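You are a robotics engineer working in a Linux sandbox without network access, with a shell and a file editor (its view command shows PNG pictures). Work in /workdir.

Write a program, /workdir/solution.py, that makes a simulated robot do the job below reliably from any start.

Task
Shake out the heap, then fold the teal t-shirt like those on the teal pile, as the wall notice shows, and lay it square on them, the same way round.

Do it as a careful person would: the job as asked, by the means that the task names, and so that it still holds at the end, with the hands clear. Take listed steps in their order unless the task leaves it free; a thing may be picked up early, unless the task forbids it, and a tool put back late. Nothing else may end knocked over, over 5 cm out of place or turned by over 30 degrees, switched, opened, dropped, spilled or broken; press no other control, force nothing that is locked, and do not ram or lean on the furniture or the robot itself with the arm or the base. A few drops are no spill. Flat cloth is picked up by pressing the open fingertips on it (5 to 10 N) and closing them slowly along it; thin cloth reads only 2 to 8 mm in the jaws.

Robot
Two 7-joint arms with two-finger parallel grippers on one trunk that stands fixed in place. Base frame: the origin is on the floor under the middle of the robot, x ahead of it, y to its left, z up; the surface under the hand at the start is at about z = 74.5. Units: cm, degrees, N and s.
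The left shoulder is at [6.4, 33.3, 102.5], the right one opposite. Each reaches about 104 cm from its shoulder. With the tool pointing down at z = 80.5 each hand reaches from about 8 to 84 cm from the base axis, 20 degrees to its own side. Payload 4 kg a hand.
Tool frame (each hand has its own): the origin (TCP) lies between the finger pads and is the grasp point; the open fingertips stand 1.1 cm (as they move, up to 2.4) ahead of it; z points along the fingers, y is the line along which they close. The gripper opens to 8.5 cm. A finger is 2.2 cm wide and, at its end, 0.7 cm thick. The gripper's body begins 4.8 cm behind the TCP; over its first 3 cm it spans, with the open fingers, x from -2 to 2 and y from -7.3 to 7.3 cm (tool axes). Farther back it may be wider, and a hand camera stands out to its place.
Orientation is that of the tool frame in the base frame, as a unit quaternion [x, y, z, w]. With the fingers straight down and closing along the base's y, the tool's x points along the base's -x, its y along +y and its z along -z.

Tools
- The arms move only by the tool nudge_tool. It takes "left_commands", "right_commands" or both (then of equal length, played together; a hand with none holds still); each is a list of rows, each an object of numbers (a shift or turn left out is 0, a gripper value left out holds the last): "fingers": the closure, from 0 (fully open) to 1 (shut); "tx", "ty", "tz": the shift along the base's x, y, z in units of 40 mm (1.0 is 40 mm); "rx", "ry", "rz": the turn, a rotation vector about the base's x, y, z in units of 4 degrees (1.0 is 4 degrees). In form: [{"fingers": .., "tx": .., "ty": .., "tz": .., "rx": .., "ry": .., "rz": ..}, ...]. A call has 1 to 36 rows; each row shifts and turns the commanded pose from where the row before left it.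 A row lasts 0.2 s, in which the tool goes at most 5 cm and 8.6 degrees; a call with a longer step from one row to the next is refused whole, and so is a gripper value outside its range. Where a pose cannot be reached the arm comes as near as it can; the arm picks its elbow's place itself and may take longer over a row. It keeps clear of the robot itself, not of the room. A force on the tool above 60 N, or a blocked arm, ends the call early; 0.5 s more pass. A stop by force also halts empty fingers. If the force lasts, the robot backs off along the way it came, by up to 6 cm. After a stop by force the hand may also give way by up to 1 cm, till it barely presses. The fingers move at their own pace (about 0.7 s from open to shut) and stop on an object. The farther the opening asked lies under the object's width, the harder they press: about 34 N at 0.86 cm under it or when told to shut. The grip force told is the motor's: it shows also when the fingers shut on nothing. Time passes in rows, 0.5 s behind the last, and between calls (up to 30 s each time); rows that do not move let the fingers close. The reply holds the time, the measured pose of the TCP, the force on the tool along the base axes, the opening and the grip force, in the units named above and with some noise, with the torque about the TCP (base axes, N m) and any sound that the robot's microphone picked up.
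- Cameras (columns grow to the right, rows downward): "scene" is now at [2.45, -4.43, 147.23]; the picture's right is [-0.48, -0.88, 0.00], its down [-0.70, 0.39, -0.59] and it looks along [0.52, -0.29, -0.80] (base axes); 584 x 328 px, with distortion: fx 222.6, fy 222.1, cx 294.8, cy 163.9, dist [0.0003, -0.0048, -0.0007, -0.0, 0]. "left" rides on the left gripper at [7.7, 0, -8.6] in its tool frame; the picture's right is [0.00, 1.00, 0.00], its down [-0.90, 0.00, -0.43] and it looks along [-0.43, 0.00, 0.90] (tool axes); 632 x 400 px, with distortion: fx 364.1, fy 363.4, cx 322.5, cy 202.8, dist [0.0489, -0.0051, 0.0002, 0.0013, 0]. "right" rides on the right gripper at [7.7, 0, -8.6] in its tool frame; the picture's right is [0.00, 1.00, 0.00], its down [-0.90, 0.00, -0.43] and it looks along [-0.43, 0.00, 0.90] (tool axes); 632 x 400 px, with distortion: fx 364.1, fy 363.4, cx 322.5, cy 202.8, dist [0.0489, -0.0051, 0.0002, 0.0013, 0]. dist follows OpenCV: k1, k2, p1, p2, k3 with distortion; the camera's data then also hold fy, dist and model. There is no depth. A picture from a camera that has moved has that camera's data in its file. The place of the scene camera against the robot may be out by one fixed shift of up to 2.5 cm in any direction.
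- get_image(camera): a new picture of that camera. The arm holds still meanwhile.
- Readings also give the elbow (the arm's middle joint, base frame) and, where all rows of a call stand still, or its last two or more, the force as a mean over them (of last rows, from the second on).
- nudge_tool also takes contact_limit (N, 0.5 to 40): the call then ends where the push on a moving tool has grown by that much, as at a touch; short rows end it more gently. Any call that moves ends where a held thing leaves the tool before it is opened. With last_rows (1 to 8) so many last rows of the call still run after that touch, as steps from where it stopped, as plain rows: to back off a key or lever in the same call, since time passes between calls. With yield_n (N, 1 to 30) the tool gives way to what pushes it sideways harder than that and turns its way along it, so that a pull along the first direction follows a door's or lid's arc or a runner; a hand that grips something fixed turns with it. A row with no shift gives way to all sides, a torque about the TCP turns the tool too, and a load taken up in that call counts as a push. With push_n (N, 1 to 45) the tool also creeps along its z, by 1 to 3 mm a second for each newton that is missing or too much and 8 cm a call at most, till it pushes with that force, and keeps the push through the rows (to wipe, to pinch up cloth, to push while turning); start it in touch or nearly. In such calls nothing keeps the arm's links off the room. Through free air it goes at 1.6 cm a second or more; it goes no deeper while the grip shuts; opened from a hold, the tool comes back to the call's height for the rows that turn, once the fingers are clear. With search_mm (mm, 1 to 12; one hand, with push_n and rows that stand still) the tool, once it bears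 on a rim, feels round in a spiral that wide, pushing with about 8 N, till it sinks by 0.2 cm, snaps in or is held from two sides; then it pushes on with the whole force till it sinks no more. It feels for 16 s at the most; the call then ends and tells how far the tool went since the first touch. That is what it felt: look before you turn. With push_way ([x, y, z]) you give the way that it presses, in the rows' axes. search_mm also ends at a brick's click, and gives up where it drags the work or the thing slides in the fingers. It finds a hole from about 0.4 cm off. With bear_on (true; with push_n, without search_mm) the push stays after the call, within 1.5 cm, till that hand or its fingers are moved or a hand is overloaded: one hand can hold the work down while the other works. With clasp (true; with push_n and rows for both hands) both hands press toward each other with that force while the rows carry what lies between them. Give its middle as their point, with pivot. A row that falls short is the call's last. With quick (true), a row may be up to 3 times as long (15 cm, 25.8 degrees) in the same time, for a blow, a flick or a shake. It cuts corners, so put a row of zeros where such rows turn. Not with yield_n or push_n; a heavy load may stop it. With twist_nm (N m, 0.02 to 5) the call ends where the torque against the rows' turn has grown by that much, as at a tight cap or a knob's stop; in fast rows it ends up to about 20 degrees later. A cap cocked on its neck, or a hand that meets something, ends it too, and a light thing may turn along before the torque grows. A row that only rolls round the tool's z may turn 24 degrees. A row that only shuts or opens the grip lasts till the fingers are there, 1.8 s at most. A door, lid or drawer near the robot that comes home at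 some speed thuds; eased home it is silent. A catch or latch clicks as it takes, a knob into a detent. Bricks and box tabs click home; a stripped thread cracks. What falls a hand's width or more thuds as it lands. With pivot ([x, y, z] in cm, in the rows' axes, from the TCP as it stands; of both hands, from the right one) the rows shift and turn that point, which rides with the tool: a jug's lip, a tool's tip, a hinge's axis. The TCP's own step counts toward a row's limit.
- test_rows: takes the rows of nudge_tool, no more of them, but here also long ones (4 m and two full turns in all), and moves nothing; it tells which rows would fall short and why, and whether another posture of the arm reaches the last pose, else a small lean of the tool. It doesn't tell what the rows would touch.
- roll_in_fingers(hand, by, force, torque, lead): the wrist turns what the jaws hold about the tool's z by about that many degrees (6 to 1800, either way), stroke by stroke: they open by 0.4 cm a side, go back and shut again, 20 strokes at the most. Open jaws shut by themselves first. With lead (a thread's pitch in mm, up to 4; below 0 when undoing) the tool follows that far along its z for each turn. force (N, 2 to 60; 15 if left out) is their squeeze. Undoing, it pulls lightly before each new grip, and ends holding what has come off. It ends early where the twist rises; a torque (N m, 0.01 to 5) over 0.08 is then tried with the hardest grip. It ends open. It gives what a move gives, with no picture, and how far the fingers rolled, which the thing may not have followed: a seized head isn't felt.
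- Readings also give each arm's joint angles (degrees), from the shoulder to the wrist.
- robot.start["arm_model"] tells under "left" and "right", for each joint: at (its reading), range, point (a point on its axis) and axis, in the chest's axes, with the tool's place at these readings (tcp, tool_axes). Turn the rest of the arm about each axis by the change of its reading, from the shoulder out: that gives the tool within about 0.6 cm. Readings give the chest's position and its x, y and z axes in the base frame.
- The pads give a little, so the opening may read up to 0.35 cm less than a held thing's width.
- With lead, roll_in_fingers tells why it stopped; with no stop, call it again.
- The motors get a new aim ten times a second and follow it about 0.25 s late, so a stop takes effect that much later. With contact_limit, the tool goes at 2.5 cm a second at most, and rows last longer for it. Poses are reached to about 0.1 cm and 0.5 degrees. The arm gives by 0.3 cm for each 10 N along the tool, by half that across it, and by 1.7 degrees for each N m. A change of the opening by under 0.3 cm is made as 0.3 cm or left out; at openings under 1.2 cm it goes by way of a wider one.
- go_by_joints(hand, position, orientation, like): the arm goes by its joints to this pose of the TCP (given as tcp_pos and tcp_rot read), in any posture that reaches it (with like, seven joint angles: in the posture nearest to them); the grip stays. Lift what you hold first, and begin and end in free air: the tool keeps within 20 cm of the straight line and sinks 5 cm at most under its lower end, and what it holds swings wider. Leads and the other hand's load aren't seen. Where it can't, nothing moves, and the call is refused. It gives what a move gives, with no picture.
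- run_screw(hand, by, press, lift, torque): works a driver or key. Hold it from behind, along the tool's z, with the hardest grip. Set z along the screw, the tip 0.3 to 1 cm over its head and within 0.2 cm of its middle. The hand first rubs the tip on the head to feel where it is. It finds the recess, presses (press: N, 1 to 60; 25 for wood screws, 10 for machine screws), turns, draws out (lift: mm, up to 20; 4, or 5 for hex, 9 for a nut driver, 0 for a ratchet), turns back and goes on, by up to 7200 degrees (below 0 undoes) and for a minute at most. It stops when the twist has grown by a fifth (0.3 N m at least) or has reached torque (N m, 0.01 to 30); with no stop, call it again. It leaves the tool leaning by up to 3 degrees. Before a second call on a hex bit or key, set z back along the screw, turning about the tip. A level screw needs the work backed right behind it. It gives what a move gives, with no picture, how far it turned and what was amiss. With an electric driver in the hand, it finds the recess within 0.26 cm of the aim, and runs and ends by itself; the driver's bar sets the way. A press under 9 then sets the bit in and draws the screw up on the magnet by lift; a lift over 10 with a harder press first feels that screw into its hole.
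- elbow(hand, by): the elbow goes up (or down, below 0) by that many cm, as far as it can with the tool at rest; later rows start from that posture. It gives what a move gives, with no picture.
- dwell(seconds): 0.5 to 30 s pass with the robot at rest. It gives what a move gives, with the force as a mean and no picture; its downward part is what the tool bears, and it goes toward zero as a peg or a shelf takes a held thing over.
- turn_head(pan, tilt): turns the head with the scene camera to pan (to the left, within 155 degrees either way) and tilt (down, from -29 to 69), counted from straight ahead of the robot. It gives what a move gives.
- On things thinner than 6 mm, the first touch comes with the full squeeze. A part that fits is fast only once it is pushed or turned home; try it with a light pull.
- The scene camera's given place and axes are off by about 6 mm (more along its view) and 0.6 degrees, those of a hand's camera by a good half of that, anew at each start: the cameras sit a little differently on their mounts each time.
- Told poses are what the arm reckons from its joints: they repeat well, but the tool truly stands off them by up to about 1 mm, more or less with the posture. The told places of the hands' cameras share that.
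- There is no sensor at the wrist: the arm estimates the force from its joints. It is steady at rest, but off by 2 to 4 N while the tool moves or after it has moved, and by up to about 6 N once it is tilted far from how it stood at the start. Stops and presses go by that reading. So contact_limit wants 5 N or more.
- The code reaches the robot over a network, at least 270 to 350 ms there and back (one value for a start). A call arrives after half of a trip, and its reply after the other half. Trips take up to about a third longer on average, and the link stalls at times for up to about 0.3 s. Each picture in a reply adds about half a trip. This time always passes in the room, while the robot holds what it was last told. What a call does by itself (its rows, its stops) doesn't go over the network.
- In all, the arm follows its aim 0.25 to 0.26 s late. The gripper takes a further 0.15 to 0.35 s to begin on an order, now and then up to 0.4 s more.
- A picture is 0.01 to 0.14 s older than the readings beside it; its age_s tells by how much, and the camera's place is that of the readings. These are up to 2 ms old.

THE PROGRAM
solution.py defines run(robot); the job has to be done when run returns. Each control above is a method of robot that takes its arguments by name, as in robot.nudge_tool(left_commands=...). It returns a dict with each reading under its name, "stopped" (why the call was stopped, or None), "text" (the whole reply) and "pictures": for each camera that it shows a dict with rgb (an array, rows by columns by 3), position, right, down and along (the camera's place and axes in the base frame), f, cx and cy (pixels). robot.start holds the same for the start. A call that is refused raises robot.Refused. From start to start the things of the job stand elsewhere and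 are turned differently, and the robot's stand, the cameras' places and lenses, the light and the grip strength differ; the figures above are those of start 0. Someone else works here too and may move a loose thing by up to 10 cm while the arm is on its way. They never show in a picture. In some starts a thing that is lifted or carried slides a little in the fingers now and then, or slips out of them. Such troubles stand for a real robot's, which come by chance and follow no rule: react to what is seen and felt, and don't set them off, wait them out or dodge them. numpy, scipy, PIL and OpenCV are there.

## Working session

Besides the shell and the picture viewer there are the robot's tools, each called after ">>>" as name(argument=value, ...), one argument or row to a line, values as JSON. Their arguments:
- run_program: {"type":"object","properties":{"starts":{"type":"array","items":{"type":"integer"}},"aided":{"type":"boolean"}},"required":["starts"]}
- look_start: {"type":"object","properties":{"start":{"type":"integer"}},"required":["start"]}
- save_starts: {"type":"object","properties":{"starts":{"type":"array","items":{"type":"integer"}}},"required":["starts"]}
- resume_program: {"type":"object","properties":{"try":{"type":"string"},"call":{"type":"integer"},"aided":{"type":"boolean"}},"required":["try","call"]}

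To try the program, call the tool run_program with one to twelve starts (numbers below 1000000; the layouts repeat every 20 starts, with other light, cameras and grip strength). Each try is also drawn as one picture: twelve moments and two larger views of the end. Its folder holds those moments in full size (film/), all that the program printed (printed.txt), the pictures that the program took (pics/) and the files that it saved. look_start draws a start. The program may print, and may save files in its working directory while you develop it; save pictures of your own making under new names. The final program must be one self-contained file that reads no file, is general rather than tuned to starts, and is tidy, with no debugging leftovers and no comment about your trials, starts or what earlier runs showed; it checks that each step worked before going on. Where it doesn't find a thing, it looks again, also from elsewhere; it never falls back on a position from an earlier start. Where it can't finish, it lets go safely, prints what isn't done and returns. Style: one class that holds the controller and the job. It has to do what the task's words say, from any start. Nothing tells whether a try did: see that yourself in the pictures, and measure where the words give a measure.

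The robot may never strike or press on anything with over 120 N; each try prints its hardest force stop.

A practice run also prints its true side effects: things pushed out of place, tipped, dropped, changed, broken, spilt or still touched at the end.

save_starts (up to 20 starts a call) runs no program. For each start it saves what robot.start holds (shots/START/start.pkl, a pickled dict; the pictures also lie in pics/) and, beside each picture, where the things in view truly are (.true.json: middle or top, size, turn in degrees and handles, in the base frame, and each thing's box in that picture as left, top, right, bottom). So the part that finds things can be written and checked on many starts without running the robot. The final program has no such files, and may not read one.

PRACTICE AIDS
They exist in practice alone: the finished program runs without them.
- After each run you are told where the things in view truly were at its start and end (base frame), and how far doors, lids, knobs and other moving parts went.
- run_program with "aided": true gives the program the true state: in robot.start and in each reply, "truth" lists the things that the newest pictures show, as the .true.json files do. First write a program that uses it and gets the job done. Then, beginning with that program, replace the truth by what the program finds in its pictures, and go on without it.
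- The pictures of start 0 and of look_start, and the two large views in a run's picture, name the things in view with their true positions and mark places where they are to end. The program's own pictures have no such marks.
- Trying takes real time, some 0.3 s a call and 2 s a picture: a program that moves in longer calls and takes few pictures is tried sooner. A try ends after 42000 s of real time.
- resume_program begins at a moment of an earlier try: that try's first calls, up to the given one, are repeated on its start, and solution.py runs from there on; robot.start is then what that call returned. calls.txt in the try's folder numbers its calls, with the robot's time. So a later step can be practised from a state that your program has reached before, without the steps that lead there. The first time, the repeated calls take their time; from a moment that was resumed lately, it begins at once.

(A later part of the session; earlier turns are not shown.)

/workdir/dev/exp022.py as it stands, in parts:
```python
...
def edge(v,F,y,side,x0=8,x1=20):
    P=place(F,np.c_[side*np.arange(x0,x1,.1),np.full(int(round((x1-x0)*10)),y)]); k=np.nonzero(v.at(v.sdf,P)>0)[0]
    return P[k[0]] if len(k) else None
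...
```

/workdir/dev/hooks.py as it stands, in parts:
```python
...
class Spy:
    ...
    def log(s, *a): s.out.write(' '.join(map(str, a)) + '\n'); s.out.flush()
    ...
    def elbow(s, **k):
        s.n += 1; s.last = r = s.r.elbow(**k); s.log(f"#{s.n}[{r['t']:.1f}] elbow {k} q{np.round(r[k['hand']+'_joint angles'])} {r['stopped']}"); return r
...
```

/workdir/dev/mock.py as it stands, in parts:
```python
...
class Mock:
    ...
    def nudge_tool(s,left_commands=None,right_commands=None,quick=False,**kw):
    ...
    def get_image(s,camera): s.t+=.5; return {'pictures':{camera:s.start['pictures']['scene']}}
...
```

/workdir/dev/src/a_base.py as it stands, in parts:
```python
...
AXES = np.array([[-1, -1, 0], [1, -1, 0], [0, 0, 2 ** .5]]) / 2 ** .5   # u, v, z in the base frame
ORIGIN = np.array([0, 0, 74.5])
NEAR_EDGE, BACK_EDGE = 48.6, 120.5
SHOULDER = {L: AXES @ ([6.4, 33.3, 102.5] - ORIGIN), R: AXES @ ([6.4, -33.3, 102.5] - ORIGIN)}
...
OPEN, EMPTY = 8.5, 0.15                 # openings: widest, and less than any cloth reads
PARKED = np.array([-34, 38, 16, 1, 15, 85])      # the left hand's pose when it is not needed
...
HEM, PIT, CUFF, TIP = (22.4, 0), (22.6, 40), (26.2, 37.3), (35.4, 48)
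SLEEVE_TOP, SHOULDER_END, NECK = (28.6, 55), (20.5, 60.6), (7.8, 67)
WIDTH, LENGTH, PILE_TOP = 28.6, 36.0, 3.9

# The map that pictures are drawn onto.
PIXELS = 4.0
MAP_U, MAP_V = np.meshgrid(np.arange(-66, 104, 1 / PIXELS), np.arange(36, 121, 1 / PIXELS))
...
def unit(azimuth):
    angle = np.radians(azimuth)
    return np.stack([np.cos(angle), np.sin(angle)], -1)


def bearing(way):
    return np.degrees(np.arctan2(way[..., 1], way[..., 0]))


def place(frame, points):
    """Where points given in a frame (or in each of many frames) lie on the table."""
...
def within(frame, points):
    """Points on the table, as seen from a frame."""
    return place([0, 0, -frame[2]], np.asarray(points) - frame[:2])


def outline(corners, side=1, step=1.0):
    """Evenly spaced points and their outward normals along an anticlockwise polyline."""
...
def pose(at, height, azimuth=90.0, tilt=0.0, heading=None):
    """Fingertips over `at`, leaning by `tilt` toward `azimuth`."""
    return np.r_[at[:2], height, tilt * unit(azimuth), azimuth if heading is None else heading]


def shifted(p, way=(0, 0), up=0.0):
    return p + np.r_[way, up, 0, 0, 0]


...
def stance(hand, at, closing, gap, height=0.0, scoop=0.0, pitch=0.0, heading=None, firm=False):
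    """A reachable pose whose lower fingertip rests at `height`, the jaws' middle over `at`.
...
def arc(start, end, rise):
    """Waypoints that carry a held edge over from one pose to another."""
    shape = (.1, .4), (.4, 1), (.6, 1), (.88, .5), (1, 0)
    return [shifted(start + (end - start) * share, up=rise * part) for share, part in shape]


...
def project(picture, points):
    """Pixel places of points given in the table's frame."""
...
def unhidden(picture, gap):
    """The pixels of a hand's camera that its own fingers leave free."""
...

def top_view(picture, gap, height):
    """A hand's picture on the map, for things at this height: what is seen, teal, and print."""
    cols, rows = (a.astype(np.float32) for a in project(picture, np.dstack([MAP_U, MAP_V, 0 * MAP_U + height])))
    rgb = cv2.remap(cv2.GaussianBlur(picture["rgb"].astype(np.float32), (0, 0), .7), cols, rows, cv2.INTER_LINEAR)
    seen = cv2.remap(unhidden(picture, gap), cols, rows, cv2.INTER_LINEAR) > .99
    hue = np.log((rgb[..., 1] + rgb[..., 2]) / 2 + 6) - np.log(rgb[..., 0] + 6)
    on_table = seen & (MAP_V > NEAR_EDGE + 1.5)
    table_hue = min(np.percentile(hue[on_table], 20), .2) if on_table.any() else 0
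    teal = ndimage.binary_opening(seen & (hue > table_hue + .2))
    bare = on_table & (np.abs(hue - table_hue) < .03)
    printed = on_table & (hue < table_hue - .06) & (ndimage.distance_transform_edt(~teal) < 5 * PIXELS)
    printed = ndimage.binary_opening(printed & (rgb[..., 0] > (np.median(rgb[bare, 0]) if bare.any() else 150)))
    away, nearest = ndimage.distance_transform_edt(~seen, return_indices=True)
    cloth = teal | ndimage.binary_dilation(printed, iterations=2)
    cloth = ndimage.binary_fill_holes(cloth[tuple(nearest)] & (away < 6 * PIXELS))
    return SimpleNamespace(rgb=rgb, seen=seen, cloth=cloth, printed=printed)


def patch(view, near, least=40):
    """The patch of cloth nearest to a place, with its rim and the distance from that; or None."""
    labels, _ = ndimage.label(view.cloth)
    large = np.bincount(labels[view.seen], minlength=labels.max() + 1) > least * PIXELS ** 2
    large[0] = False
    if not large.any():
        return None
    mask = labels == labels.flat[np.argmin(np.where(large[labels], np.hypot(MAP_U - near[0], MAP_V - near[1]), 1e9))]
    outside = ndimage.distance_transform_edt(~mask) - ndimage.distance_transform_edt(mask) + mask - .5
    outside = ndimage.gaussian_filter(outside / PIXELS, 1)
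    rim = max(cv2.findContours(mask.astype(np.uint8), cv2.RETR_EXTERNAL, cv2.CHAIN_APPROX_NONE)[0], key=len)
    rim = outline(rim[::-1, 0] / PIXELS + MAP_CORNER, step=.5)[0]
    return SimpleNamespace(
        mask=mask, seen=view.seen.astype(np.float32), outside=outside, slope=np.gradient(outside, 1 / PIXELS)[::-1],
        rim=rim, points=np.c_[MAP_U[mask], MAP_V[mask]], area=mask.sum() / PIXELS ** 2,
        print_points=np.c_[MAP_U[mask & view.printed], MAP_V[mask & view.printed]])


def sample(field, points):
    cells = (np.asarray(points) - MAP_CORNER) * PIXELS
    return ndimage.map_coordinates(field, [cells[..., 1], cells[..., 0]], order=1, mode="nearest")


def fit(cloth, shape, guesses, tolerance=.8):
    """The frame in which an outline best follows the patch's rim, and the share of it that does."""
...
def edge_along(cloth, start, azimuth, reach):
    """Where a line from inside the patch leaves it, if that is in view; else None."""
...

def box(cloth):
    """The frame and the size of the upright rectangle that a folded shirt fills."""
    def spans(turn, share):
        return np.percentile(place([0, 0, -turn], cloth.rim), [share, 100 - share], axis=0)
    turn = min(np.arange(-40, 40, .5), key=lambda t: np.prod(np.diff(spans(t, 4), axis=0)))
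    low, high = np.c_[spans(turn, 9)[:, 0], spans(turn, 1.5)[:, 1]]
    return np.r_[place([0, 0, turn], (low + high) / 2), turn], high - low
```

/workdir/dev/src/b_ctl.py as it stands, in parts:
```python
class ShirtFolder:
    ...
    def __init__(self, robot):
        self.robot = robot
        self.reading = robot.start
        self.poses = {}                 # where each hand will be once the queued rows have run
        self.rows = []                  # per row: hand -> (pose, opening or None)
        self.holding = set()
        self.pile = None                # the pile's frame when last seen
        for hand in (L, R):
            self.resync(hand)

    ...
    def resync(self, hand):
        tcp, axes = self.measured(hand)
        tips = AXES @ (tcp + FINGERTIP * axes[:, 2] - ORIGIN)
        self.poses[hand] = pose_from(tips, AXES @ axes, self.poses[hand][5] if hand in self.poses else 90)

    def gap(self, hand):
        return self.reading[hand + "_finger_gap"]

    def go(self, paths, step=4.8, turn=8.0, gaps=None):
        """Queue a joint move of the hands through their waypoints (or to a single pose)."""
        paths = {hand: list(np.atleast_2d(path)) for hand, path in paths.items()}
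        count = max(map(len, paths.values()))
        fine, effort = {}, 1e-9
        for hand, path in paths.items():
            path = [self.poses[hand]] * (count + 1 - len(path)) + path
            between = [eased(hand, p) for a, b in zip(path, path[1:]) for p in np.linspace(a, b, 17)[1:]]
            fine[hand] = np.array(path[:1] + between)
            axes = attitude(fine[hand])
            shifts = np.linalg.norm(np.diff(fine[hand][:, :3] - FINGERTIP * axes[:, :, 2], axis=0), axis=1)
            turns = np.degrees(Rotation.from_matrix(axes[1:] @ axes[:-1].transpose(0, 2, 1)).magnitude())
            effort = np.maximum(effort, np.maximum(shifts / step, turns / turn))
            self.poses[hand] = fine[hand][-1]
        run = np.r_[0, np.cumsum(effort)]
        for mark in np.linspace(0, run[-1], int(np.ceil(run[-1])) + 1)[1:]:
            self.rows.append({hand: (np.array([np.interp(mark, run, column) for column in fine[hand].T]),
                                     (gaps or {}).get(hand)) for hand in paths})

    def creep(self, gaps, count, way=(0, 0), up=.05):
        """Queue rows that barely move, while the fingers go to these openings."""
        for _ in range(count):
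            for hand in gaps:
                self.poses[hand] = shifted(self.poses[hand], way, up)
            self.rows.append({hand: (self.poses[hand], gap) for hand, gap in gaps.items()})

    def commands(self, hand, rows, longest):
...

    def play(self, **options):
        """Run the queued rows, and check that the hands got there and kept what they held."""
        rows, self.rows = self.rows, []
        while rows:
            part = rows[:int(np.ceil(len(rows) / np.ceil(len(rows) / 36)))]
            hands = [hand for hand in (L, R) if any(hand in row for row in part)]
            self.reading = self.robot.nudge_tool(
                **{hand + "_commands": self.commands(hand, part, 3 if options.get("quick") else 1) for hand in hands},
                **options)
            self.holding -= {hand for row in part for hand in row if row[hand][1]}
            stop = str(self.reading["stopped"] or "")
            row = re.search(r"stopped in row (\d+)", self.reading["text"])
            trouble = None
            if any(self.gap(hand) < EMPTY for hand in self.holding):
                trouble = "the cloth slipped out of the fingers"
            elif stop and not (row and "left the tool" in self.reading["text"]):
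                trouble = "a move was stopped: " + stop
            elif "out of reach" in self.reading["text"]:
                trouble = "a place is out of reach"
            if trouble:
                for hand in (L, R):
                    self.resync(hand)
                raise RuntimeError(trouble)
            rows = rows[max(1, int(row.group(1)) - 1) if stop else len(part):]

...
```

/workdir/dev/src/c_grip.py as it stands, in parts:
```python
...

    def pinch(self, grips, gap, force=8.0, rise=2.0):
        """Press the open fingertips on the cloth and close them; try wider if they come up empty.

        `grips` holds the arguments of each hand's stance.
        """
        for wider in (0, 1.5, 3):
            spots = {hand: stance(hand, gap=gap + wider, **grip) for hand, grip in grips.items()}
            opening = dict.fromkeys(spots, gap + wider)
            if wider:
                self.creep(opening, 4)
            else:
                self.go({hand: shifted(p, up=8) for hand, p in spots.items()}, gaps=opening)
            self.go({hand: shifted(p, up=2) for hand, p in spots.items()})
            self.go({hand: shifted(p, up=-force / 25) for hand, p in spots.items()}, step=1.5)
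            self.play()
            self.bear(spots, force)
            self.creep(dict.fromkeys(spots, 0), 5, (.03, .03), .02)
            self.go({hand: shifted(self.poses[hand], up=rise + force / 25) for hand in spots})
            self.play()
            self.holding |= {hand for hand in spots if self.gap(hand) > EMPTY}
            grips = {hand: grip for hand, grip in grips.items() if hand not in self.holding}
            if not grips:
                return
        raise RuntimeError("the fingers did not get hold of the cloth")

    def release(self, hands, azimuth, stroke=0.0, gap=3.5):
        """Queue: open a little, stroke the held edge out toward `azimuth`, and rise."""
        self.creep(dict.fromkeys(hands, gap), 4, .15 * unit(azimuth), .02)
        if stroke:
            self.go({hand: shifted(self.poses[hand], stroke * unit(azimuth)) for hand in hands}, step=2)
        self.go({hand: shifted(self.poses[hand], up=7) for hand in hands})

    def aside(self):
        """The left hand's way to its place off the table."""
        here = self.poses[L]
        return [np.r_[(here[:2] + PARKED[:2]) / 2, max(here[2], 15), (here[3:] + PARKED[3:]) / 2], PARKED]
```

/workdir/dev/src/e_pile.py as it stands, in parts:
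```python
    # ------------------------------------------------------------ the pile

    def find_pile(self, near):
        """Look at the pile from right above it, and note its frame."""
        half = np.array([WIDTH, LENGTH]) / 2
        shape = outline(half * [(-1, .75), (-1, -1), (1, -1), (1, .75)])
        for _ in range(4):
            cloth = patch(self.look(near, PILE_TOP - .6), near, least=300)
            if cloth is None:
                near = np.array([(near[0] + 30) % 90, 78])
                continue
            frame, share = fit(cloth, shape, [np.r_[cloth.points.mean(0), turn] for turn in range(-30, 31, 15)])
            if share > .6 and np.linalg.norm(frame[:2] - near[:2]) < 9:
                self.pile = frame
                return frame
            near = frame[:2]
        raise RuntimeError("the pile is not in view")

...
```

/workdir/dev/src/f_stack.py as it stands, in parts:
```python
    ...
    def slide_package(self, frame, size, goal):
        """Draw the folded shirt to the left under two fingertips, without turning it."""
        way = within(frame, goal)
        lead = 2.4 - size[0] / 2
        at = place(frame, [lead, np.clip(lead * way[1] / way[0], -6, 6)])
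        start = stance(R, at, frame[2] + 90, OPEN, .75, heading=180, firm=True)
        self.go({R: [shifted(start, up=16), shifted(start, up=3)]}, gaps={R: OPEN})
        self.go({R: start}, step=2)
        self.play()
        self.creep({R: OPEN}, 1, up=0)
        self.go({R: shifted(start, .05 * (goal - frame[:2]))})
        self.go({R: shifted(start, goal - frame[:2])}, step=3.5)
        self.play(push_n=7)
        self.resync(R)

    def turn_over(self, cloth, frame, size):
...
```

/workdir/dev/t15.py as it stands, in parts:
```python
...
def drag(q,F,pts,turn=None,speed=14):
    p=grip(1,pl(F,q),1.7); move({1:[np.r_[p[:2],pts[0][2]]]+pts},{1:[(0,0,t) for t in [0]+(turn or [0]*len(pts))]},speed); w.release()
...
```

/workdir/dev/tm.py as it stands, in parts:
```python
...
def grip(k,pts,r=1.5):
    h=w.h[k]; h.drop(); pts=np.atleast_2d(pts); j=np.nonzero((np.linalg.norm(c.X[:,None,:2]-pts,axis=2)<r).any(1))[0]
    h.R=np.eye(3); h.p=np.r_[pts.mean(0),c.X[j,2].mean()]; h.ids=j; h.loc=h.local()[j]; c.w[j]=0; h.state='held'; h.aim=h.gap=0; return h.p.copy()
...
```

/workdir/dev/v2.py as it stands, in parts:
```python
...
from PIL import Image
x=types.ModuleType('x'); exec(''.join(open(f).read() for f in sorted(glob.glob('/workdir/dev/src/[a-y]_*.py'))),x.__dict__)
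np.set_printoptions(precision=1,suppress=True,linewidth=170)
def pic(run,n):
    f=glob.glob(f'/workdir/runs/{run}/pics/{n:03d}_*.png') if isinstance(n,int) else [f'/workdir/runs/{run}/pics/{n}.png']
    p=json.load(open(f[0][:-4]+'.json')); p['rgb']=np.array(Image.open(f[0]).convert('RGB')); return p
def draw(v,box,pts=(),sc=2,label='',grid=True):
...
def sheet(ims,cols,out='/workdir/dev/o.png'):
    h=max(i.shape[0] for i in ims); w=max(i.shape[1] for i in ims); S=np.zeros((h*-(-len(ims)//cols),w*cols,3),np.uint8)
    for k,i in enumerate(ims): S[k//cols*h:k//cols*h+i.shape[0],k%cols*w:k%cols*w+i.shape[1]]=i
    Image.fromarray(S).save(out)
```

View /workdir/dev/o.png

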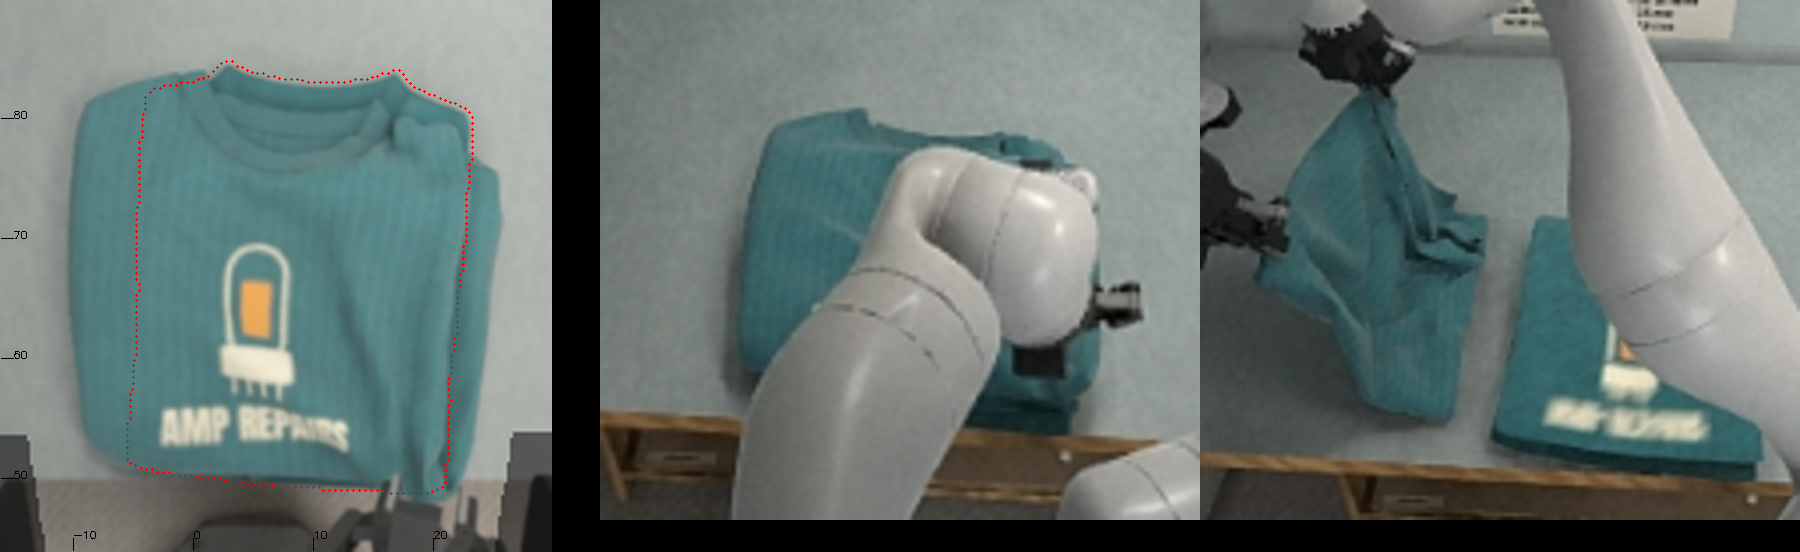

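```bash
cd /workdir/dev
python3 - <<'E'
from v2 import *
ims=[]
sl=x.outline([x.CUFF,x.TIP,x.SLEEVE_TOP,x.SHOULDER_END,x.NECK],-1); co=x.outline([(12,0),x.HEM,(22.4,14)],-1)
v=x.top_view(pic('017_start0',47),8.5,.4); c=x.patch(v,(0,80))
f,s=x.fit(c,sl,[(-3+du,52+dv,a) for du in(-6,0,6) for dv in (-4,0,4) for a in(-18,-10,-2)]); g,s2=x.fit(c,co,[(-3+du,52+dv,a) for du in(-6,0,6) for dv in (-4,0,4) for a in(-18,-10,-2)]); print(f,s,g,s2,x.within(f,np.array([-21.3,103.4])),x.within(g,np.array([-15.8,51.2])))
ims.append(draw(v,(-36,32,44,120),[x.place(f,sl[0]),x.place(g,co[0]),[(-15.8,51.2),(-21.3,103.4)]],sc=2))
v=x.top_view(pic('019_start0',63),8.5,.5); c=x.patch(v,(0,80)); sh=x.outline([(0,0),x.HEM,x.PIT,x.CUFF,x.TIP,x.SLEEVE_TOP,x.SHOULDER_END,x.NECK])
f,s=x.fit(c,sh,[(-10,50,0)]); print(f,s,[x.within(f,x.edge_along(c,x.place(f,[0,y]),180,25)) for y in (3,20,40,55)])
ims.append(draw(v,(-36,32,44,120),[x.place(f,sh[0]),[(-20.3,52.3),(-15.8,103.5)]],sc=2))
v=x.top_view(pic('019_start0',69),8.5,.8); c=x.patch(v,(0,80)); print([[x.within(f,x.edge_along(c,x.place(f,[0,y]),a,25))[0].round(1) for y in (3,20,40,55)] for a in(180,0)])
ims.append(draw(v,(-36,32,44,120),[[(9.4,50.5),(23.5,98.5)],[(1.4,50.6),(-8.2,100)]],sc=2))
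sheet(ims,3)
E
```

```text
[-1.7 47.3 -7.4] 0.8341576040123528 [ 4.9 54.9 12.4] 0.7135183179949588 [-26.6  53.1] [-21.    0.8]Traceback (most recent call last):
  File "<stdin>", line 8, in <module>
  File "<string>", line 60, in within
TypeError: unsupported operand type(s) for -: 'NoneType' and 'float'
```

View /workdir/dev/o.png

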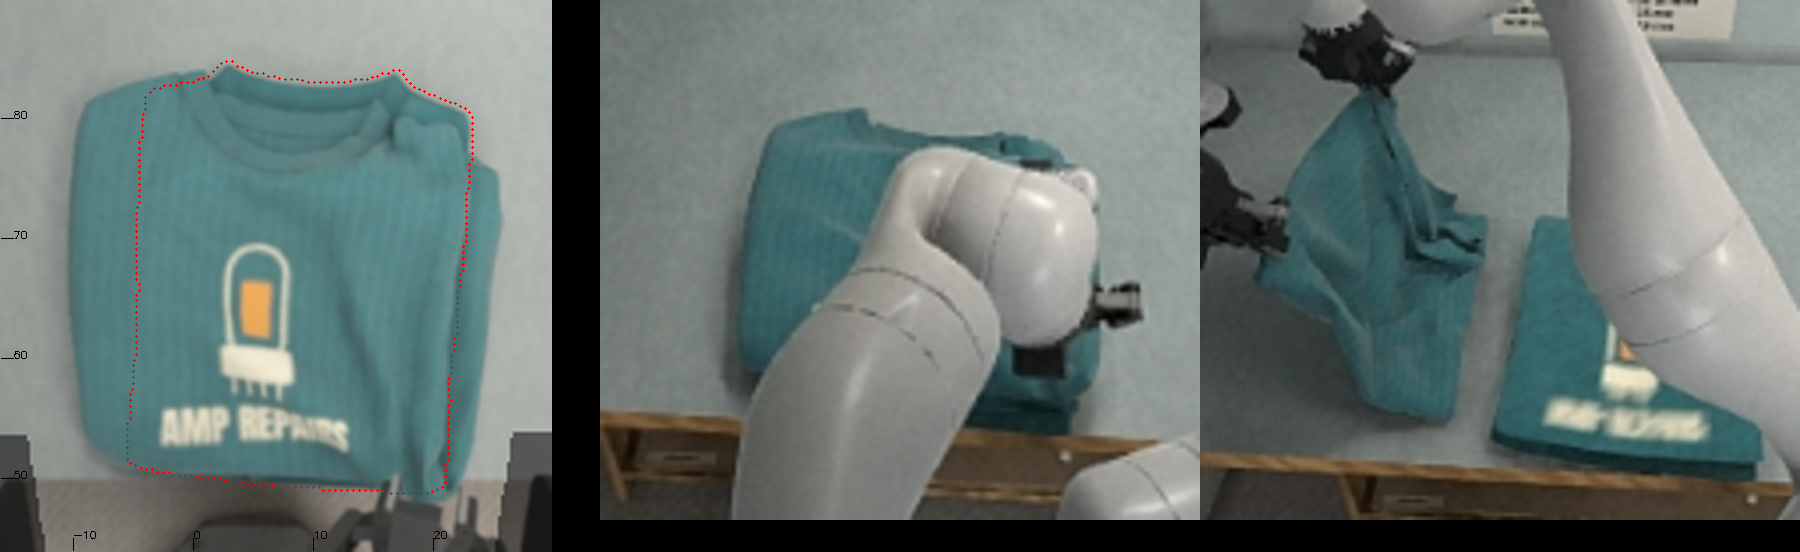

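```bash
cd /workdir/dev; python3 - <<'E'
from v2 import *
ims=[]
def E(c,f,y,a):
    e=x.edge_along(c,x.place(f,[0,y]),a,25); return None if e is None else round(x.within(f,e)[0],1)
sl=x.outline([x.CUFF,x.TIP,x.SLEEVE_TOP,x.SHOULDER_END,x.NECK],-1); co=x.outline([(12,0),x.HEM,(22.4,14)],-1)
v=x.top_view(pic('017_start0',47),8.5,.4); c=x.patch(v,(0,80))
f,s=x.fit(c,sl,[(-3+du,52+dv,a) for du in(-6,0,6) for dv in (-4,0,4) for a in(-18,-10,-2)]); g,s2=x.fit(c,co,[(-3+du,52+dv,a) for du in(-6,0,6) for dv in (-4,0,4) for a in(-18,-10,-2)])
ims.append(draw(v,(-36,32,44,120),[x.place(f,sl[0]),x.place(g,co[0]),[(-15.8,51.2),(-21.3,103.4)]],sc=2))
v=x.top_view(pic('019_start0',63),8.5,.5); c=x.patch(v,(0,80)); sh=x.outline([(0,0),x.HEM,x.PIT,x.CUFF,x.TIP,x.SLEEVE_TOP,x.SHOULDER_END,x.NECK])
f,s=x.fit(c,sh,[(-10,50,0)]); print(f,s,[E(c,f,y,180) for y in (3,10,20,30,40,55)],[E(c,f,y,0) for y in (3,10,20,30)])
ims.append(draw(v,(-36,32,44,120),[x.place(f,sh[0]),[(-20.3,52.3),(-15.8,103.5)]],sc=2))
v=x.top_view(pic('019_start0',69),8.5,.8); c=x.patch(v,(0,80)); print([[E(c,f,y,a) for y in (3,10,20,30,40,55)] for a in(180,0)], x.within(f,np.array([(9.4,50.5),(23.5,98.5),(1.4,50.6),(-8.2,100),(-20.3,52.3),(-15.8,103.5),(-30.9,52.2),(-34.9,103.8)])))
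ims.append(draw(v,(-36,32,44,120),[[(9.4,50.5),(23.5,98.5)],[(1.4,50.6),(-8.2,100)]],sc=2))
sheet(ims,3)
E
```

```text
[-9.5 48.9 -2.8] 0.7841542059412646 [np.float64(-16.2), None, None, np.float64(-17.3), np.float64(-17.5), np.float64(-16.8)] [np.float64(21.8), np.float64(22.4), np.float64(22.7), np.float64(22.7)]
[[np.float64(-14.3), np.float64(-15.6), np.float64(-16.3), np.float64(-16.6), np.float64(-17.0), np.float64(-16.8)], [np.float64(14.3), np.float64(15.4), np.float64(14.4), np.float64(14.4), np.float64(13.7), np.float64(12.5)]] [[ 18.8   2.5]
 [ 30.6  51.2]
 [ 10.8   2.2]
 [ -1.2  51.1]
 [-10.9   2.9]
 [ -8.9  54.2]
 [-21.5   2.3]
 [-28.   53.6]]
```

View /workdir/dev/o.png

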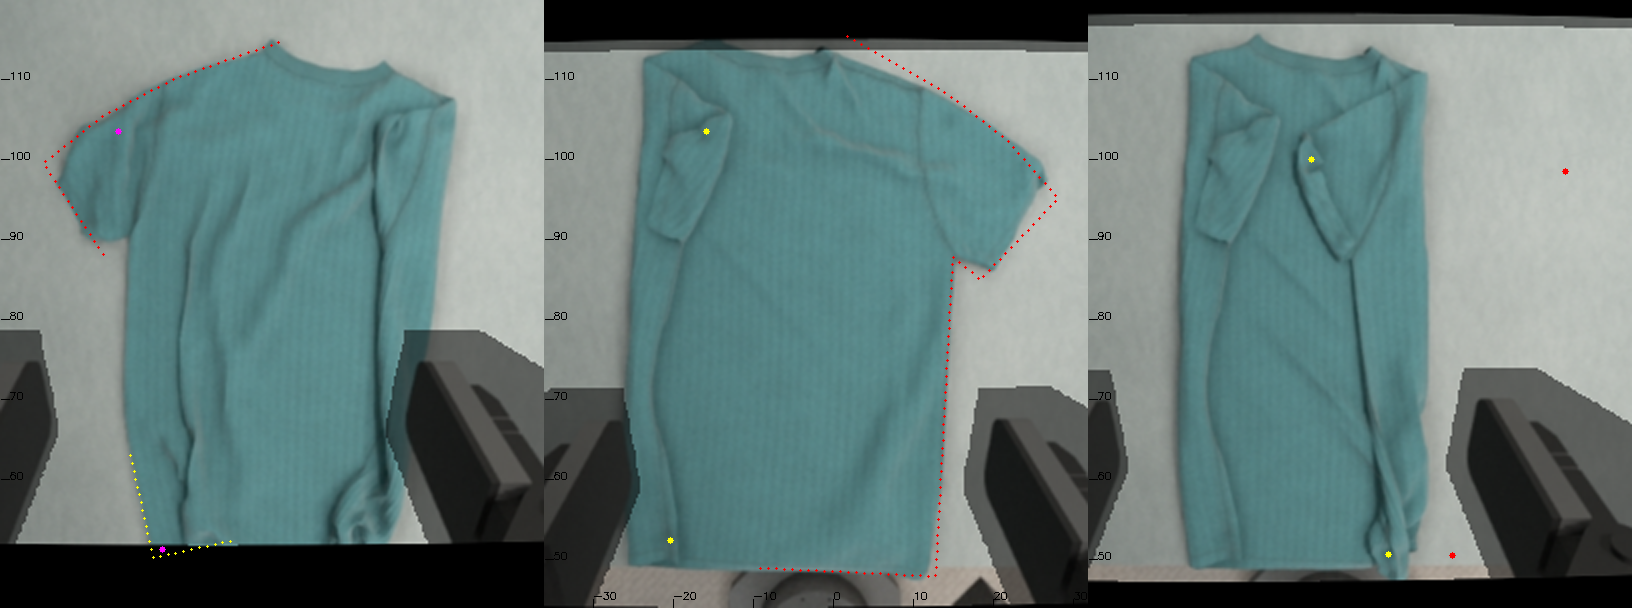

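```bash
cd /workdir/dev; python3 - <<'E'
s=open('src/a_base.py').read()
old=s[s.index("def top_view("):s.index("def patch(")]
new='''def top_view(picture, gap, height):
    """A hand's picture on the map, for things at this height: what is seen, teal, and print."""
    cols, rows = (a.astype(np.float32) for a in project(picture, np.dstack([MAP_U, MAP_V, 0 * MAP_U + height])))
    rgb = cv2.remap(cv2.GaussianBlur(picture["rgb"].astype(np.float32), (0, 0), .7), cols, rows, cv2.INTER_LINEAR)
    seen = cv2.remap(unhidden(picture, gap), cols, rows, cv2.INTER_LINEAR) > .99
    hue = np.log((rgb[..., 1] + rgb[..., 2]) / 2 + 6) - np.log(rgb[..., 0] + 6)
    on_table = seen & (MAP_V > NEAR_EDGE + 1.5)
    table_hue = min(np.percentile(hue[on_table], 20), .2) if on_table.any() else 0
    teal = ndimage.binary_opening(seen & (hue > table_hue + .2))
    bare = on_table & (np.abs(hue - table_hue) < .03)
    printed = on_table & (hue < table_hue - .06) & (ndimage.distance_transform_edt(~teal) < 5 * PIXELS)
    printed = ndimage.binary_opening(printed & (rgb[..., 0] > (np.median(rgb[bare, 0]) if bare.any() else 150)))
    foot = AXES @ (picture["position"] - ORIGIN)
    slant = np.where(seen, np.hypot(MAP_U - foot[0], MAP_V - foot[1]) / foot[2], np.inf)
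    return SimpleNamespace(rgb=rgb, seen=seen, teal=teal, printed=printed, slant=slant)


def merged(views):
    """One map from several, each place taken from the view that looks down on it most steeply."""
    best = np.argmin([view.slant for view in views], axis=0)
    rows, cols = np.indices(best.shape)
    return SimpleNamespace(**{name: np.array([vars(view)[name] for view in views])[best, rows, cols]
                              for name in vars(views[0])})


'''
s=s.replace(old,new)
s=s.replace('''    labels, _ = ndimage.label(view.cloth)
''','''    away, nearest = ndimage.distance_transform_edt(~view.seen, return_indices=True)
    cloth = view.teal | ndimage.binary_dilation(view.printed, iterations=2)
    labels, _ = ndimage.label(ndimage.binary_fill_holes(cloth[tuple(nearest)] & (away < 6 * PIXELS)))
''')
s=s.replace('''def box(cloth):''','''def protrusion(cloth):
    """The end of the lobe that sticks out most from a heap, and the azimuth that it points to."""
    depth = -cloth.outside
    radius = min(7, depth.max() - 1)
    beyond = ndimage.distance_transform_edt(depth < radius) / PIXELS
    rim = cloth.rim[(sample(cloth.seen, cloth.rim) > .9) & (cloth.rim[:, 1] > NEAR_EDGE + 2)]
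    tip = rim[np.argmax(sample(beyond, rim))]
    return tip, outward(cloth, tip)


def outward(cloth, tip):
    """The azimuth in which the patch points at a place on its rim."""
    return bearing(tip - cloth.points[np.linalg.norm(cloth.points - tip, axis=1) < 8].mean(0))


def around(frame, shift, turn):
    """Guesses near a frame, turned about the middle of the shirt's body."""
    middle = np.array([0, 35])
    return [np.r_[place(frame, middle) + [du, dv] - place([0, 0, frame[2] + dt], middle), frame[2] + dt]
            for du in (-shift, 0, shift) for dv in (-shift, 0, shift) for dt in (-turn, 0, turn)]


def sleeve(side):
    return outline([CUFF, TIP, SLEEVE_TOP, SHOULDER_END, NECK], side)


def flank(side):
    return outline([(10, 0), HEM, (PIT[0], PIT[1] - 5)], side)


def box(cloth):''')
open('src/a_base.py','w').write(s)

s=open('src/b_ctl.py').read()
s=s.replace("        self.holding = set()\n","")
old=s[s.index("    def play("):]
new='''    def play(self, closing=(), **options):
        """Run the queued rows, and check that the hands got there and kept what they held."""
        rows, self.rows = self.rows, []
        while rows:
            part = rows[:int(np.ceil(len(rows) / np.ceil(len(rows) / 36)))]
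            hands = [hand for hand in (L, R) if any(hand in row for row in part)]
            self.reading = self.robot.nudge_tool(
                **{hand + "_commands": self.commands(hand, part, 3 if options.get("quick") else 1) for hand in hands},
                **options)
            stop, text = self.reading["stopped"], self.reading["text"]
            row = re.search(r"stopped in row (\\d+)", text)
            trouble = None
            if any(self.gap(hand) < EMPTY for hand in (L, R) if hand not in closing):
                trouble = "the cloth slipped out of the fingers"
            elif "out of reach" in text:
                trouble = "a place is out of reach"
            elif stop and "contact_limit" not in options and not (row and "left the tool" in text):
                trouble = f"a move was stopped: {stop}"
            if trouble or "contact_limit" in options or "push_n" in options:
                for hand in (L, R):
                    self.resync(hand)
                if trouble:
                    raise RuntimeError(trouble)
                return
            rows = rows[max(1, int(row.group(1)) - 1) if stop else len(part):]

    # ------------------------------------------------------------ looking

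    def view(self, hand, height=.4):
        return top_view(self.robot.get_image(camera=hand)["pictures"][hand], self.gap(hand), height)

    def look(self, spots, height=.4, park=True):
        """Bring the right hand over these places, open, and return what its camera sees."""
        views = []
        for spot in np.atleast_2d(spots) - [0, 6]:
            here = self.poses[R]
            azimuth = np.clip(bearing(spot - SHOULDER[R][:2]) + 5, 62, 95)
            paths = {R: [shifted(here, up=max(0, 14 - here[2])), pose(spot, 51, azimuth, 22, 90)]}
            if park and not np.allclose(self.poses[L], PARKED, atol=2):
                paths[L] = self.aside()
            self.go(paths, gaps={R: OPEN})
            self.play()
            views.append(self.view(R, height))
        return merged(views)

    def raise_elbows(self):
        """Keep each arm upright, and so out of the other's way."""
        for hand in (L, R):
            pitch, roll = np.radians(self.reading[hand + "_joint angles"][1:3])
            if abs(np.sin(pitch) * np.sin(roll)) > .2:
                self.reading = self.robot.elbow(hand=hand, by=20)

    def shirt_in(self, view, near):
        """The patch of cloth nearest to a place, leaving out the pile."""
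        across, along = within(self.pile, np.dstack([MAP_U, MAP_V])).transpose(2, 0, 1)
        view.seen &= (across < -WIDTH / 2 - 2) | (across > WIDTH / 2 + 6) | (np.abs(along) > LENGTH / 2 + 4)
        cloth = patch(view, near)
        if cloth is None:
            raise RuntimeError("the shirt is not in view")
        return cloth
'''
s=s.replace(old,new)
s=s.replace('''    def go(self, paths''','''    def holds(self, hand):
        return EMPTY < self.gap(hand) < 2.5

    def go(self, paths''')
open('src/b_ctl.py','w').write(s)

s=open('src/c_grip.py').read()
s=s.replace('''            self.play()
            self.holding |= {hand for hand in spots if self.gap(hand) > EMPTY}
            grips = {hand: grip for hand, grip in grips.items() if hand not in self.holding}
''','''            self.play(closing=spots)
            grips = {hand: grip for hand, grip in grips.items() if not self.holds(hand)}
''')
s=s.replace('''    def release(self, hands, azimuth, stroke=0.0, gap=3.5):
        """Queue: open a little, stroke the held edge out toward `azimuth`, and rise."""
        self.creep(dict.fromkeys(hands, gap), 4, .15 * unit(azimuth), .02)
        if stroke:
            self.go({hand: shifted(self.poses[hand], stroke * unit(azimuth)) for hand in hands}, step=2)
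        self.go({hand: shifted(self.poses[hand], up=7) for hand in hands})
''','''    def release(self, hands, azimuth, stroke=0.0, gap=3.5):
        """Queue: open a little, stroke the held edge out toward `azimuth`, and rise."""
        self.creep(dict.fromkeys(hands, gap), 4, .15 * unit(azimuth), .02)
        if stroke:
            self.go({hand: shifted(self.poses[hand], stroke * unit(azimuth)) for hand in hands}, step=2)
        self.go({hand: shifted(self.poses[hand], up=6) for hand in hands})
''')
open('src/c_grip.py','w').write(s)
s=open('src/f_stack.py').read()
s=s.replace("        self.play(push_n=7)\n        self.resync(R)\n","        self.play(push_n=7)\n")
open('src/f_stack.py','w').write(s)
s=open('src/e_pile.py').read()
s=s.replace("    # ------------------------------------------------------------ the pile","\n    # ------------------------------------------------------------ the pile",1)
s=s.replace("near = np.array([(near[0] + 30) % 90, 78])","near = np.array([(near[0] + 30) % 90, 78.])")
open('src/e_pile.py','w').write(s.rstrip()+'\n')
E
cat > src/d1_open.py <<'E'

    # ------------------------------------------------------------ shaking out

    def find_heap(self):
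        """The shirt's patch, seen from right above, wherever it lies on the table."""
        for near in np.array([(-10, 75), (-35, 75), (20, 75), (-10, 102)], float):
            try:
                middle = self.shirt_in(self.look(near, 1.0), near).points.mean(0)
            except RuntimeError:
                continue
            self.raise_elbows()
            return self.shirt_in(self.look(np.clip(middle, (-30, 62), (30, 95)), 1.0), middle)
        raise RuntimeError("the shirt is not on the table")

    def hang_and_shake(self):
        """Lift the heap by an end that sticks out, shake it, and lay it down full length."""
        tip, azimuth = protrusion(self.find_heap())
        self.pinch({R: dict(at=tip - 2.8 * unit(azimuth), closing=azimuth + 90, height=.2)}, 6)
        top = pose((-36, 68), 80, 135, 80)
        self.go({R: [shifted(self.poses[R], up=22), top]})
        self.play()
        for _ in range(3):
            self.go({R: shifted(top, (4, 0), -7)}, step=14, turn=24)
            self.creep({R: 0}, 1)
            self.go({R: top}, step=14, turn=24)
            self.creep({R: 0}, 1)
        self.play(quick=True)
        self.go({R: [pose((-2, 65), 46, 110, 40), pose((31, 64), 11, 80, 0)]})
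        self.go({L: pose((-31, 52), 30, 90, 30)}, gaps={L: OPEN})
        self.play()

    def spread_by_the_ends(self):
        """Take the other end too, and lay the shirt down hanging between the hands."""
        cloth = self.shirt_in(self.view(L, 1.0), (-25, 64))
        tail = cloth.rim[np.argmin(cloth.rim[:, 0])]
        if np.linalg.norm(tail - self.poses[R][:2]) < 52:
            raise RuntimeError("the shirt was not held by an end")
        azimuth = outward(cloth, tail)
        self.pinch({L: dict(at=tail - 3 * unit(azimuth), closing=azimuth + 90, height=.2)}, 6.5)
        self.go({L: [pose((-30, 68), 25, 92, 50), pose((-34, 77), 51.5, 95, 88)],
                 R: [pose((29, 78), 28, 90, 30), pose((28, 89), 53.5, 112, 70)]})
        self.play()
        self.go({R: shifted(self.poses[R], (10, 2))}, step=1)
        self.play(contact_limit=6)
        span = self.poses[R][0] - 1.5
        self.go({L: [pose((-34, 47), 13, 95, 25), pose((-34, 40), 5.5, 95, 15)],
                 R: [pose((span, 59), 14, 80, 5), pose((span, 52), 6, 70, 0)]})
        self.release([R], -90, gap=5)

    def lay_by_a_side(self):
        """Take the sleeve that now lies free, and lay the shirt down to the right, collar away."""
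        corner, tip = self.poses[L][:2], self.poses[R][:2]
        turn = bearing(tip - corner) - bearing(np.add(TIP, HEM))
        guess = np.r_[corner - place([0, 0, turn], [2.5 - HEM[0], 3]), turn]
        cloth = self.shirt_in(self.look((-2, 78), park=False), (0, 70))
        frame, share = fit(cloth, sleeve(-1), around(guess, 5, 12))
        if share < .45:
            raise RuntimeError("no sleeve lies free")
        self.pinch({R: dict(at=place(frame, [-26.4, 53.8]), closing=frame[2] + 15, pitch=10)}, 5.5)
        self.go({L: [pose((-35, 48), 22, 90, 35), pose((-42, 53), 57, 95, 55)],
                 R: [pose((-14, 93), 26, 90, 50), pose((-33, 101.5), 62, 115, 80)]})
        self.creep({L: 0, R: 0}, 2)
        self.go({L: [pose((7, 49), 10, 70, 30), pose((14, 48.5), 4, 65, 30)],
                 R: [pose((22, 96), 11, 85, 25), pose((30, 95.5), 4, 80, 20)]})
        self.release((L, R), 0, gap=4.5)
E
cat > src/d2_fold.py <<'E'

    # ------------------------------------------------------------ folding

    def find_side(self, side, guess):
        """The shirt's patch, and the frames that its flank and its sleeve on one side lie in."""
        spots = place(guess, [[14 * side, 8], [16 * side, 48]])
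        cloth = self.shirt_in(self.look(np.maximum(spots, (-20, 60))), place(guess, [0, 35]))
        self.raise_elbows()
        body, body_share = fit(cloth, flank(side), around(guess, 5, 8))
        arm, arm_share = fit(cloth, sleeve(side), around(body, 3, 8))
        if min(body_share, arm_share) < .45:
            raise RuntimeError("the shirt's side does not lie open")
        return cloth, body, arm

    def hem_corner(self, cloth, body, side):
        """The grip across the flank, just above the hem."""
        edge = edge_along(cloth, place(body, [17 * side, 3]), body[2] + 90 - 90 * side, 9)
        if edge is None:
            raise RuntimeError("the hem's corner is not in view")
        return dict(at=edge + place([0, 0, body[2]], [-1.1 * side, -.5]), closing=body[2], pitch=10)

    def lay_face_down(self):
        """Lift the shirt by its left side, lay it out smooth, and fold that side in."""
        for _ in range(2):
            cloth, body, arm = self.find_side(-1, np.array([-3, 49, -12]))
            grips = {L: self.hem_corner(cloth, body, -1),
                     R: dict(at=place(arm, [-26.6, 54]), closing=arm[2] + 10, pitch=10)}
            self.pinch(grips, {L: 4.5, R: 5.5})
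            if len(cloth.print_points) < 25 * PIXELS ** 2:
                break
            self.lay_to_the_right()
        else:
            raise RuntimeError("the shirt does not lie face down")
        u, v = LAID[:2]
        left = [pose((u + 3, v + 3), 25, 80, 30), pose((u + 18, v + 3), 52, 72, 50), pose((u + 30, v + 3), 60, 66, 55),
                pose((u + 28, v + 2.5), 46, 68, 45), pose((u - 9, v + 2.5), 9, 85, 20), pose((u - 20.5, v + 2.5), 3.5, 90, 20)]
        right = [pose((u, 0), 30, 100, 45), pose((u + 21, 0), 60, 92, 65), pose((u + 46, 0), 67, 85, 70),
                 pose((u + 30, 0), 52, 88, 55), pose((u - 11, 0), 13, 100, 45), pose((u - 25, 0), 5.5, 112, 50)]
        for near, far in zip(left, right):
            far[1] = near[1] + np.sqrt(51.6 ** 2 - (far[0] - near[0]) ** 2 - (far[2] - near[2]) ** 2)
        self.go({L: left, R: right})
        self.play()
        ends = {L: pose((u - 5.8, v + 2.5), 2.6, 90, 15), R: pose((u - 2.5, v + 53.8), 4, 98, 40)}
        self.go({L: arc(self.poses[L], ends[L], 3), R: arc(self.poses[R], ends[R], 5.5)}, step=3.5)
        self.release((L, R), 0, stroke=1.5)

    def fold_right_side(self):
        """Fold the other side in, so that the shirt is as wide as those on the pile."""
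        cloth, body, arm = self.find_side(1, LAID)
        folds = [edge_along(cloth, place(body, [0, y]), body[2] + 180, 25) for y in range(4, 58, 4)]
        folds = [within(body, edge)[0] for edge in folds if edge is not None]
        if not folds or not 10.5 < -np.median(folds) < 18:
            raise RuntimeError("the left side is not folded in")
        line = WIDTH / 2 + .6 * (np.median(folds) + WIDTH / 2)
        ends = cloth.rim[np.linalg.norm(cloth.rim - place(arm, TIP), axis=1) < 6]
        tip = ends[np.argmax(ends @ unit(body[2]))]
        grips = {L: self.hem_corner(cloth, body, 1), R: dict(at=tip - 1.7 * unit(body[2]), closing=body[2], pitch=10)}
        self.pinch(grips, 4.5, rise=1.5)
        paths = {}
        for hand, height, rise, short in ((L, 2.6, 3, 0), (R, 4.5, 8, 2)):
            across, along = within(body, grips[hand]["at"])
            end = place(body, [2 * line + short - across, along])
            paths[hand] = arc(self.poses[hand], np.r_[end, height, self.poses[hand][3:]], rise)
        self.go(paths, step=3.5)
        self.release((L, R), body[2] + 180, stroke=1.5)

    def fold_hem(self):
        """Draw the shirt nearer by its hem, and lay the hem up to the shoulders."""
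        middle = place(LAID, [0, 33])
        cloth = self.shirt_in(self.look(place(LAID, [[0, 48], [0, 10]]), .8), middle)
        frame, size = box(cloth)
        if abs(size[0] - WIDTH) > 3.5 or abs(size[1] - NECK[1]) > 6:
            raise RuntimeError("the sides are not folded in")
        turn, grips = frame[2], {}
        for hand, side in ((L, -1), (R, 1)):
            fold = edge_along(cloth, place(frame, [0, 3 - size[1] / 2]), turn + 90 - 90 * side, 20)
            edge = fold is not None and edge_along(cloth, place([*fold, turn], [-2 * side, 3]), turn - 90, 10)
            if not isinstance(edge, np.ndarray):
                raise RuntimeError("the hem is not in view")
            grips[hand] = dict(at=edge + HEM_BITE * unit(turn + 90), closing=turn + 90, scoop=6, firm=True,
                               heading=180)
            if HEM_SIDE:
                grips[hand] = dict(at=place([*edge, turn], [1.2 * side, 1.8]), closing=turn + 90 + 90 * side, scoop=5,
                                   firm=True, pitch=25)
        self.pinch(grips, HEM_GAP)
        paths = {}
        for hand, side in ((L, -1), (R, 1)):
            at, heading = grips[hand]["at"], self.poses[hand][5]
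            line = lambda v: at + (v - at[1]) * unit(turn + 90) / unit(turn + 90)[1] + .3 * side * unit(turn)
            paths[hand] = [pose(line(v), height, 90, 0, heading + (hand == R) * swing) for v, height, swing in
                           ((43, 8, 0), (29.5, 20, 0), (46, 23, 0), (60, 15, 0), (HEM_END, HEM_HEIGHT, 0))]
        paths[R][-1][4] = -20
        self.go(paths, step=4)
        self.release((L, R), turn + 90, stroke=HEM_STROKE, gap=3)
E
python3 - <<'E'
s=open('/workdir/dev/src/c_grip.py').read()
s=s.replace('''            spots = {hand: stance(hand, gap=gap + wider, **grip) for hand, grip in grips.items()}
            opening = dict.fromkeys(spots, gap + wider)
''','''            opening = {hand: grip["gap"] + wider for hand, grip in grips.items()}
            spots = {hand: stance(hand, **{**grip, "gap": opening[hand]}) for hand, grip in grips.items()}
''').replace("def pinch(self, grips, gap, force","def pinch(self, grips, force")
open('/workdir/dev/src/c_grip.py','w').write(s)
import re
s=open('/workdir/dev/src/d1_open.py').read()
s=s.replace("height=.2)}, 6)","gap=6, height=.2)})").replace("height=.2)}, 6.5)","gap=6.5, height=.2)})").replace("pitch=10)}, 5.5)","gap=5.5, pitch=10)})")
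s=s.replace('''        self.go({L: [pose((-35, 48)''','''        self.lay_to_the_right()

    def lay_to_the_right(self):
        """Hang the shirt from the side that the hands hold, and lay it down with that side on the right."""
        self.go({L: [pose((-35, 48)''')
open('/workdir/dev/src/d1_open.py','w').write(s)
s=open('/workdir/dev/src/d2_fold.py').read()
s=s.replace("closing=body[2], pitch=10)","closing=body[2], gap=4.5, pitch=10)").replace("closing=arm[2] + 10, pitch=10)","closing=arm[2] + 10, gap=5.5, pitch=10)")
s=s.replace("self.pinch(grips, {L: 4.5, R: 5.5})","self.pinch(grips)").replace("self.pinch(grips, 4.5, rise=1.5)","self.pinch(grips, rise=1.5)").replace("self.pinch(grips, HEM_GAP)","self.pinch(grips)")
s=s.replace("scoop=6, firm=True","gap=HEM_GAP, scoop=6, firm=True").replace("scoop=5,\n","gap=HEM_GAP, scoop=5,\n")
open('/workdir/dev/src/d2_fold.py','w').write(s)
s=open('/workdir/dev/src/a_base.py').read()
s=s.replace("# The map that","LAID = np.array([-13, 51.5, 0])                  # the frame in which the shirt is laid out for folding\n\n# The map that")
open('/workdir/dev/src/a_base.py','w').write(s)
E
sed -i 's/src\/\[a-y\]_\*.py/src\/[a-y]*_*.py/' build.sh; sed -i 's/\[a-y\]_\*.py/[a-y]*_*.py/' v2.py; ls src
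```

```text
a_base.py
b_ctl.py
c_grip.py
d1_open.py
d2_fold.py
e_pile.py
f_stack.py
```

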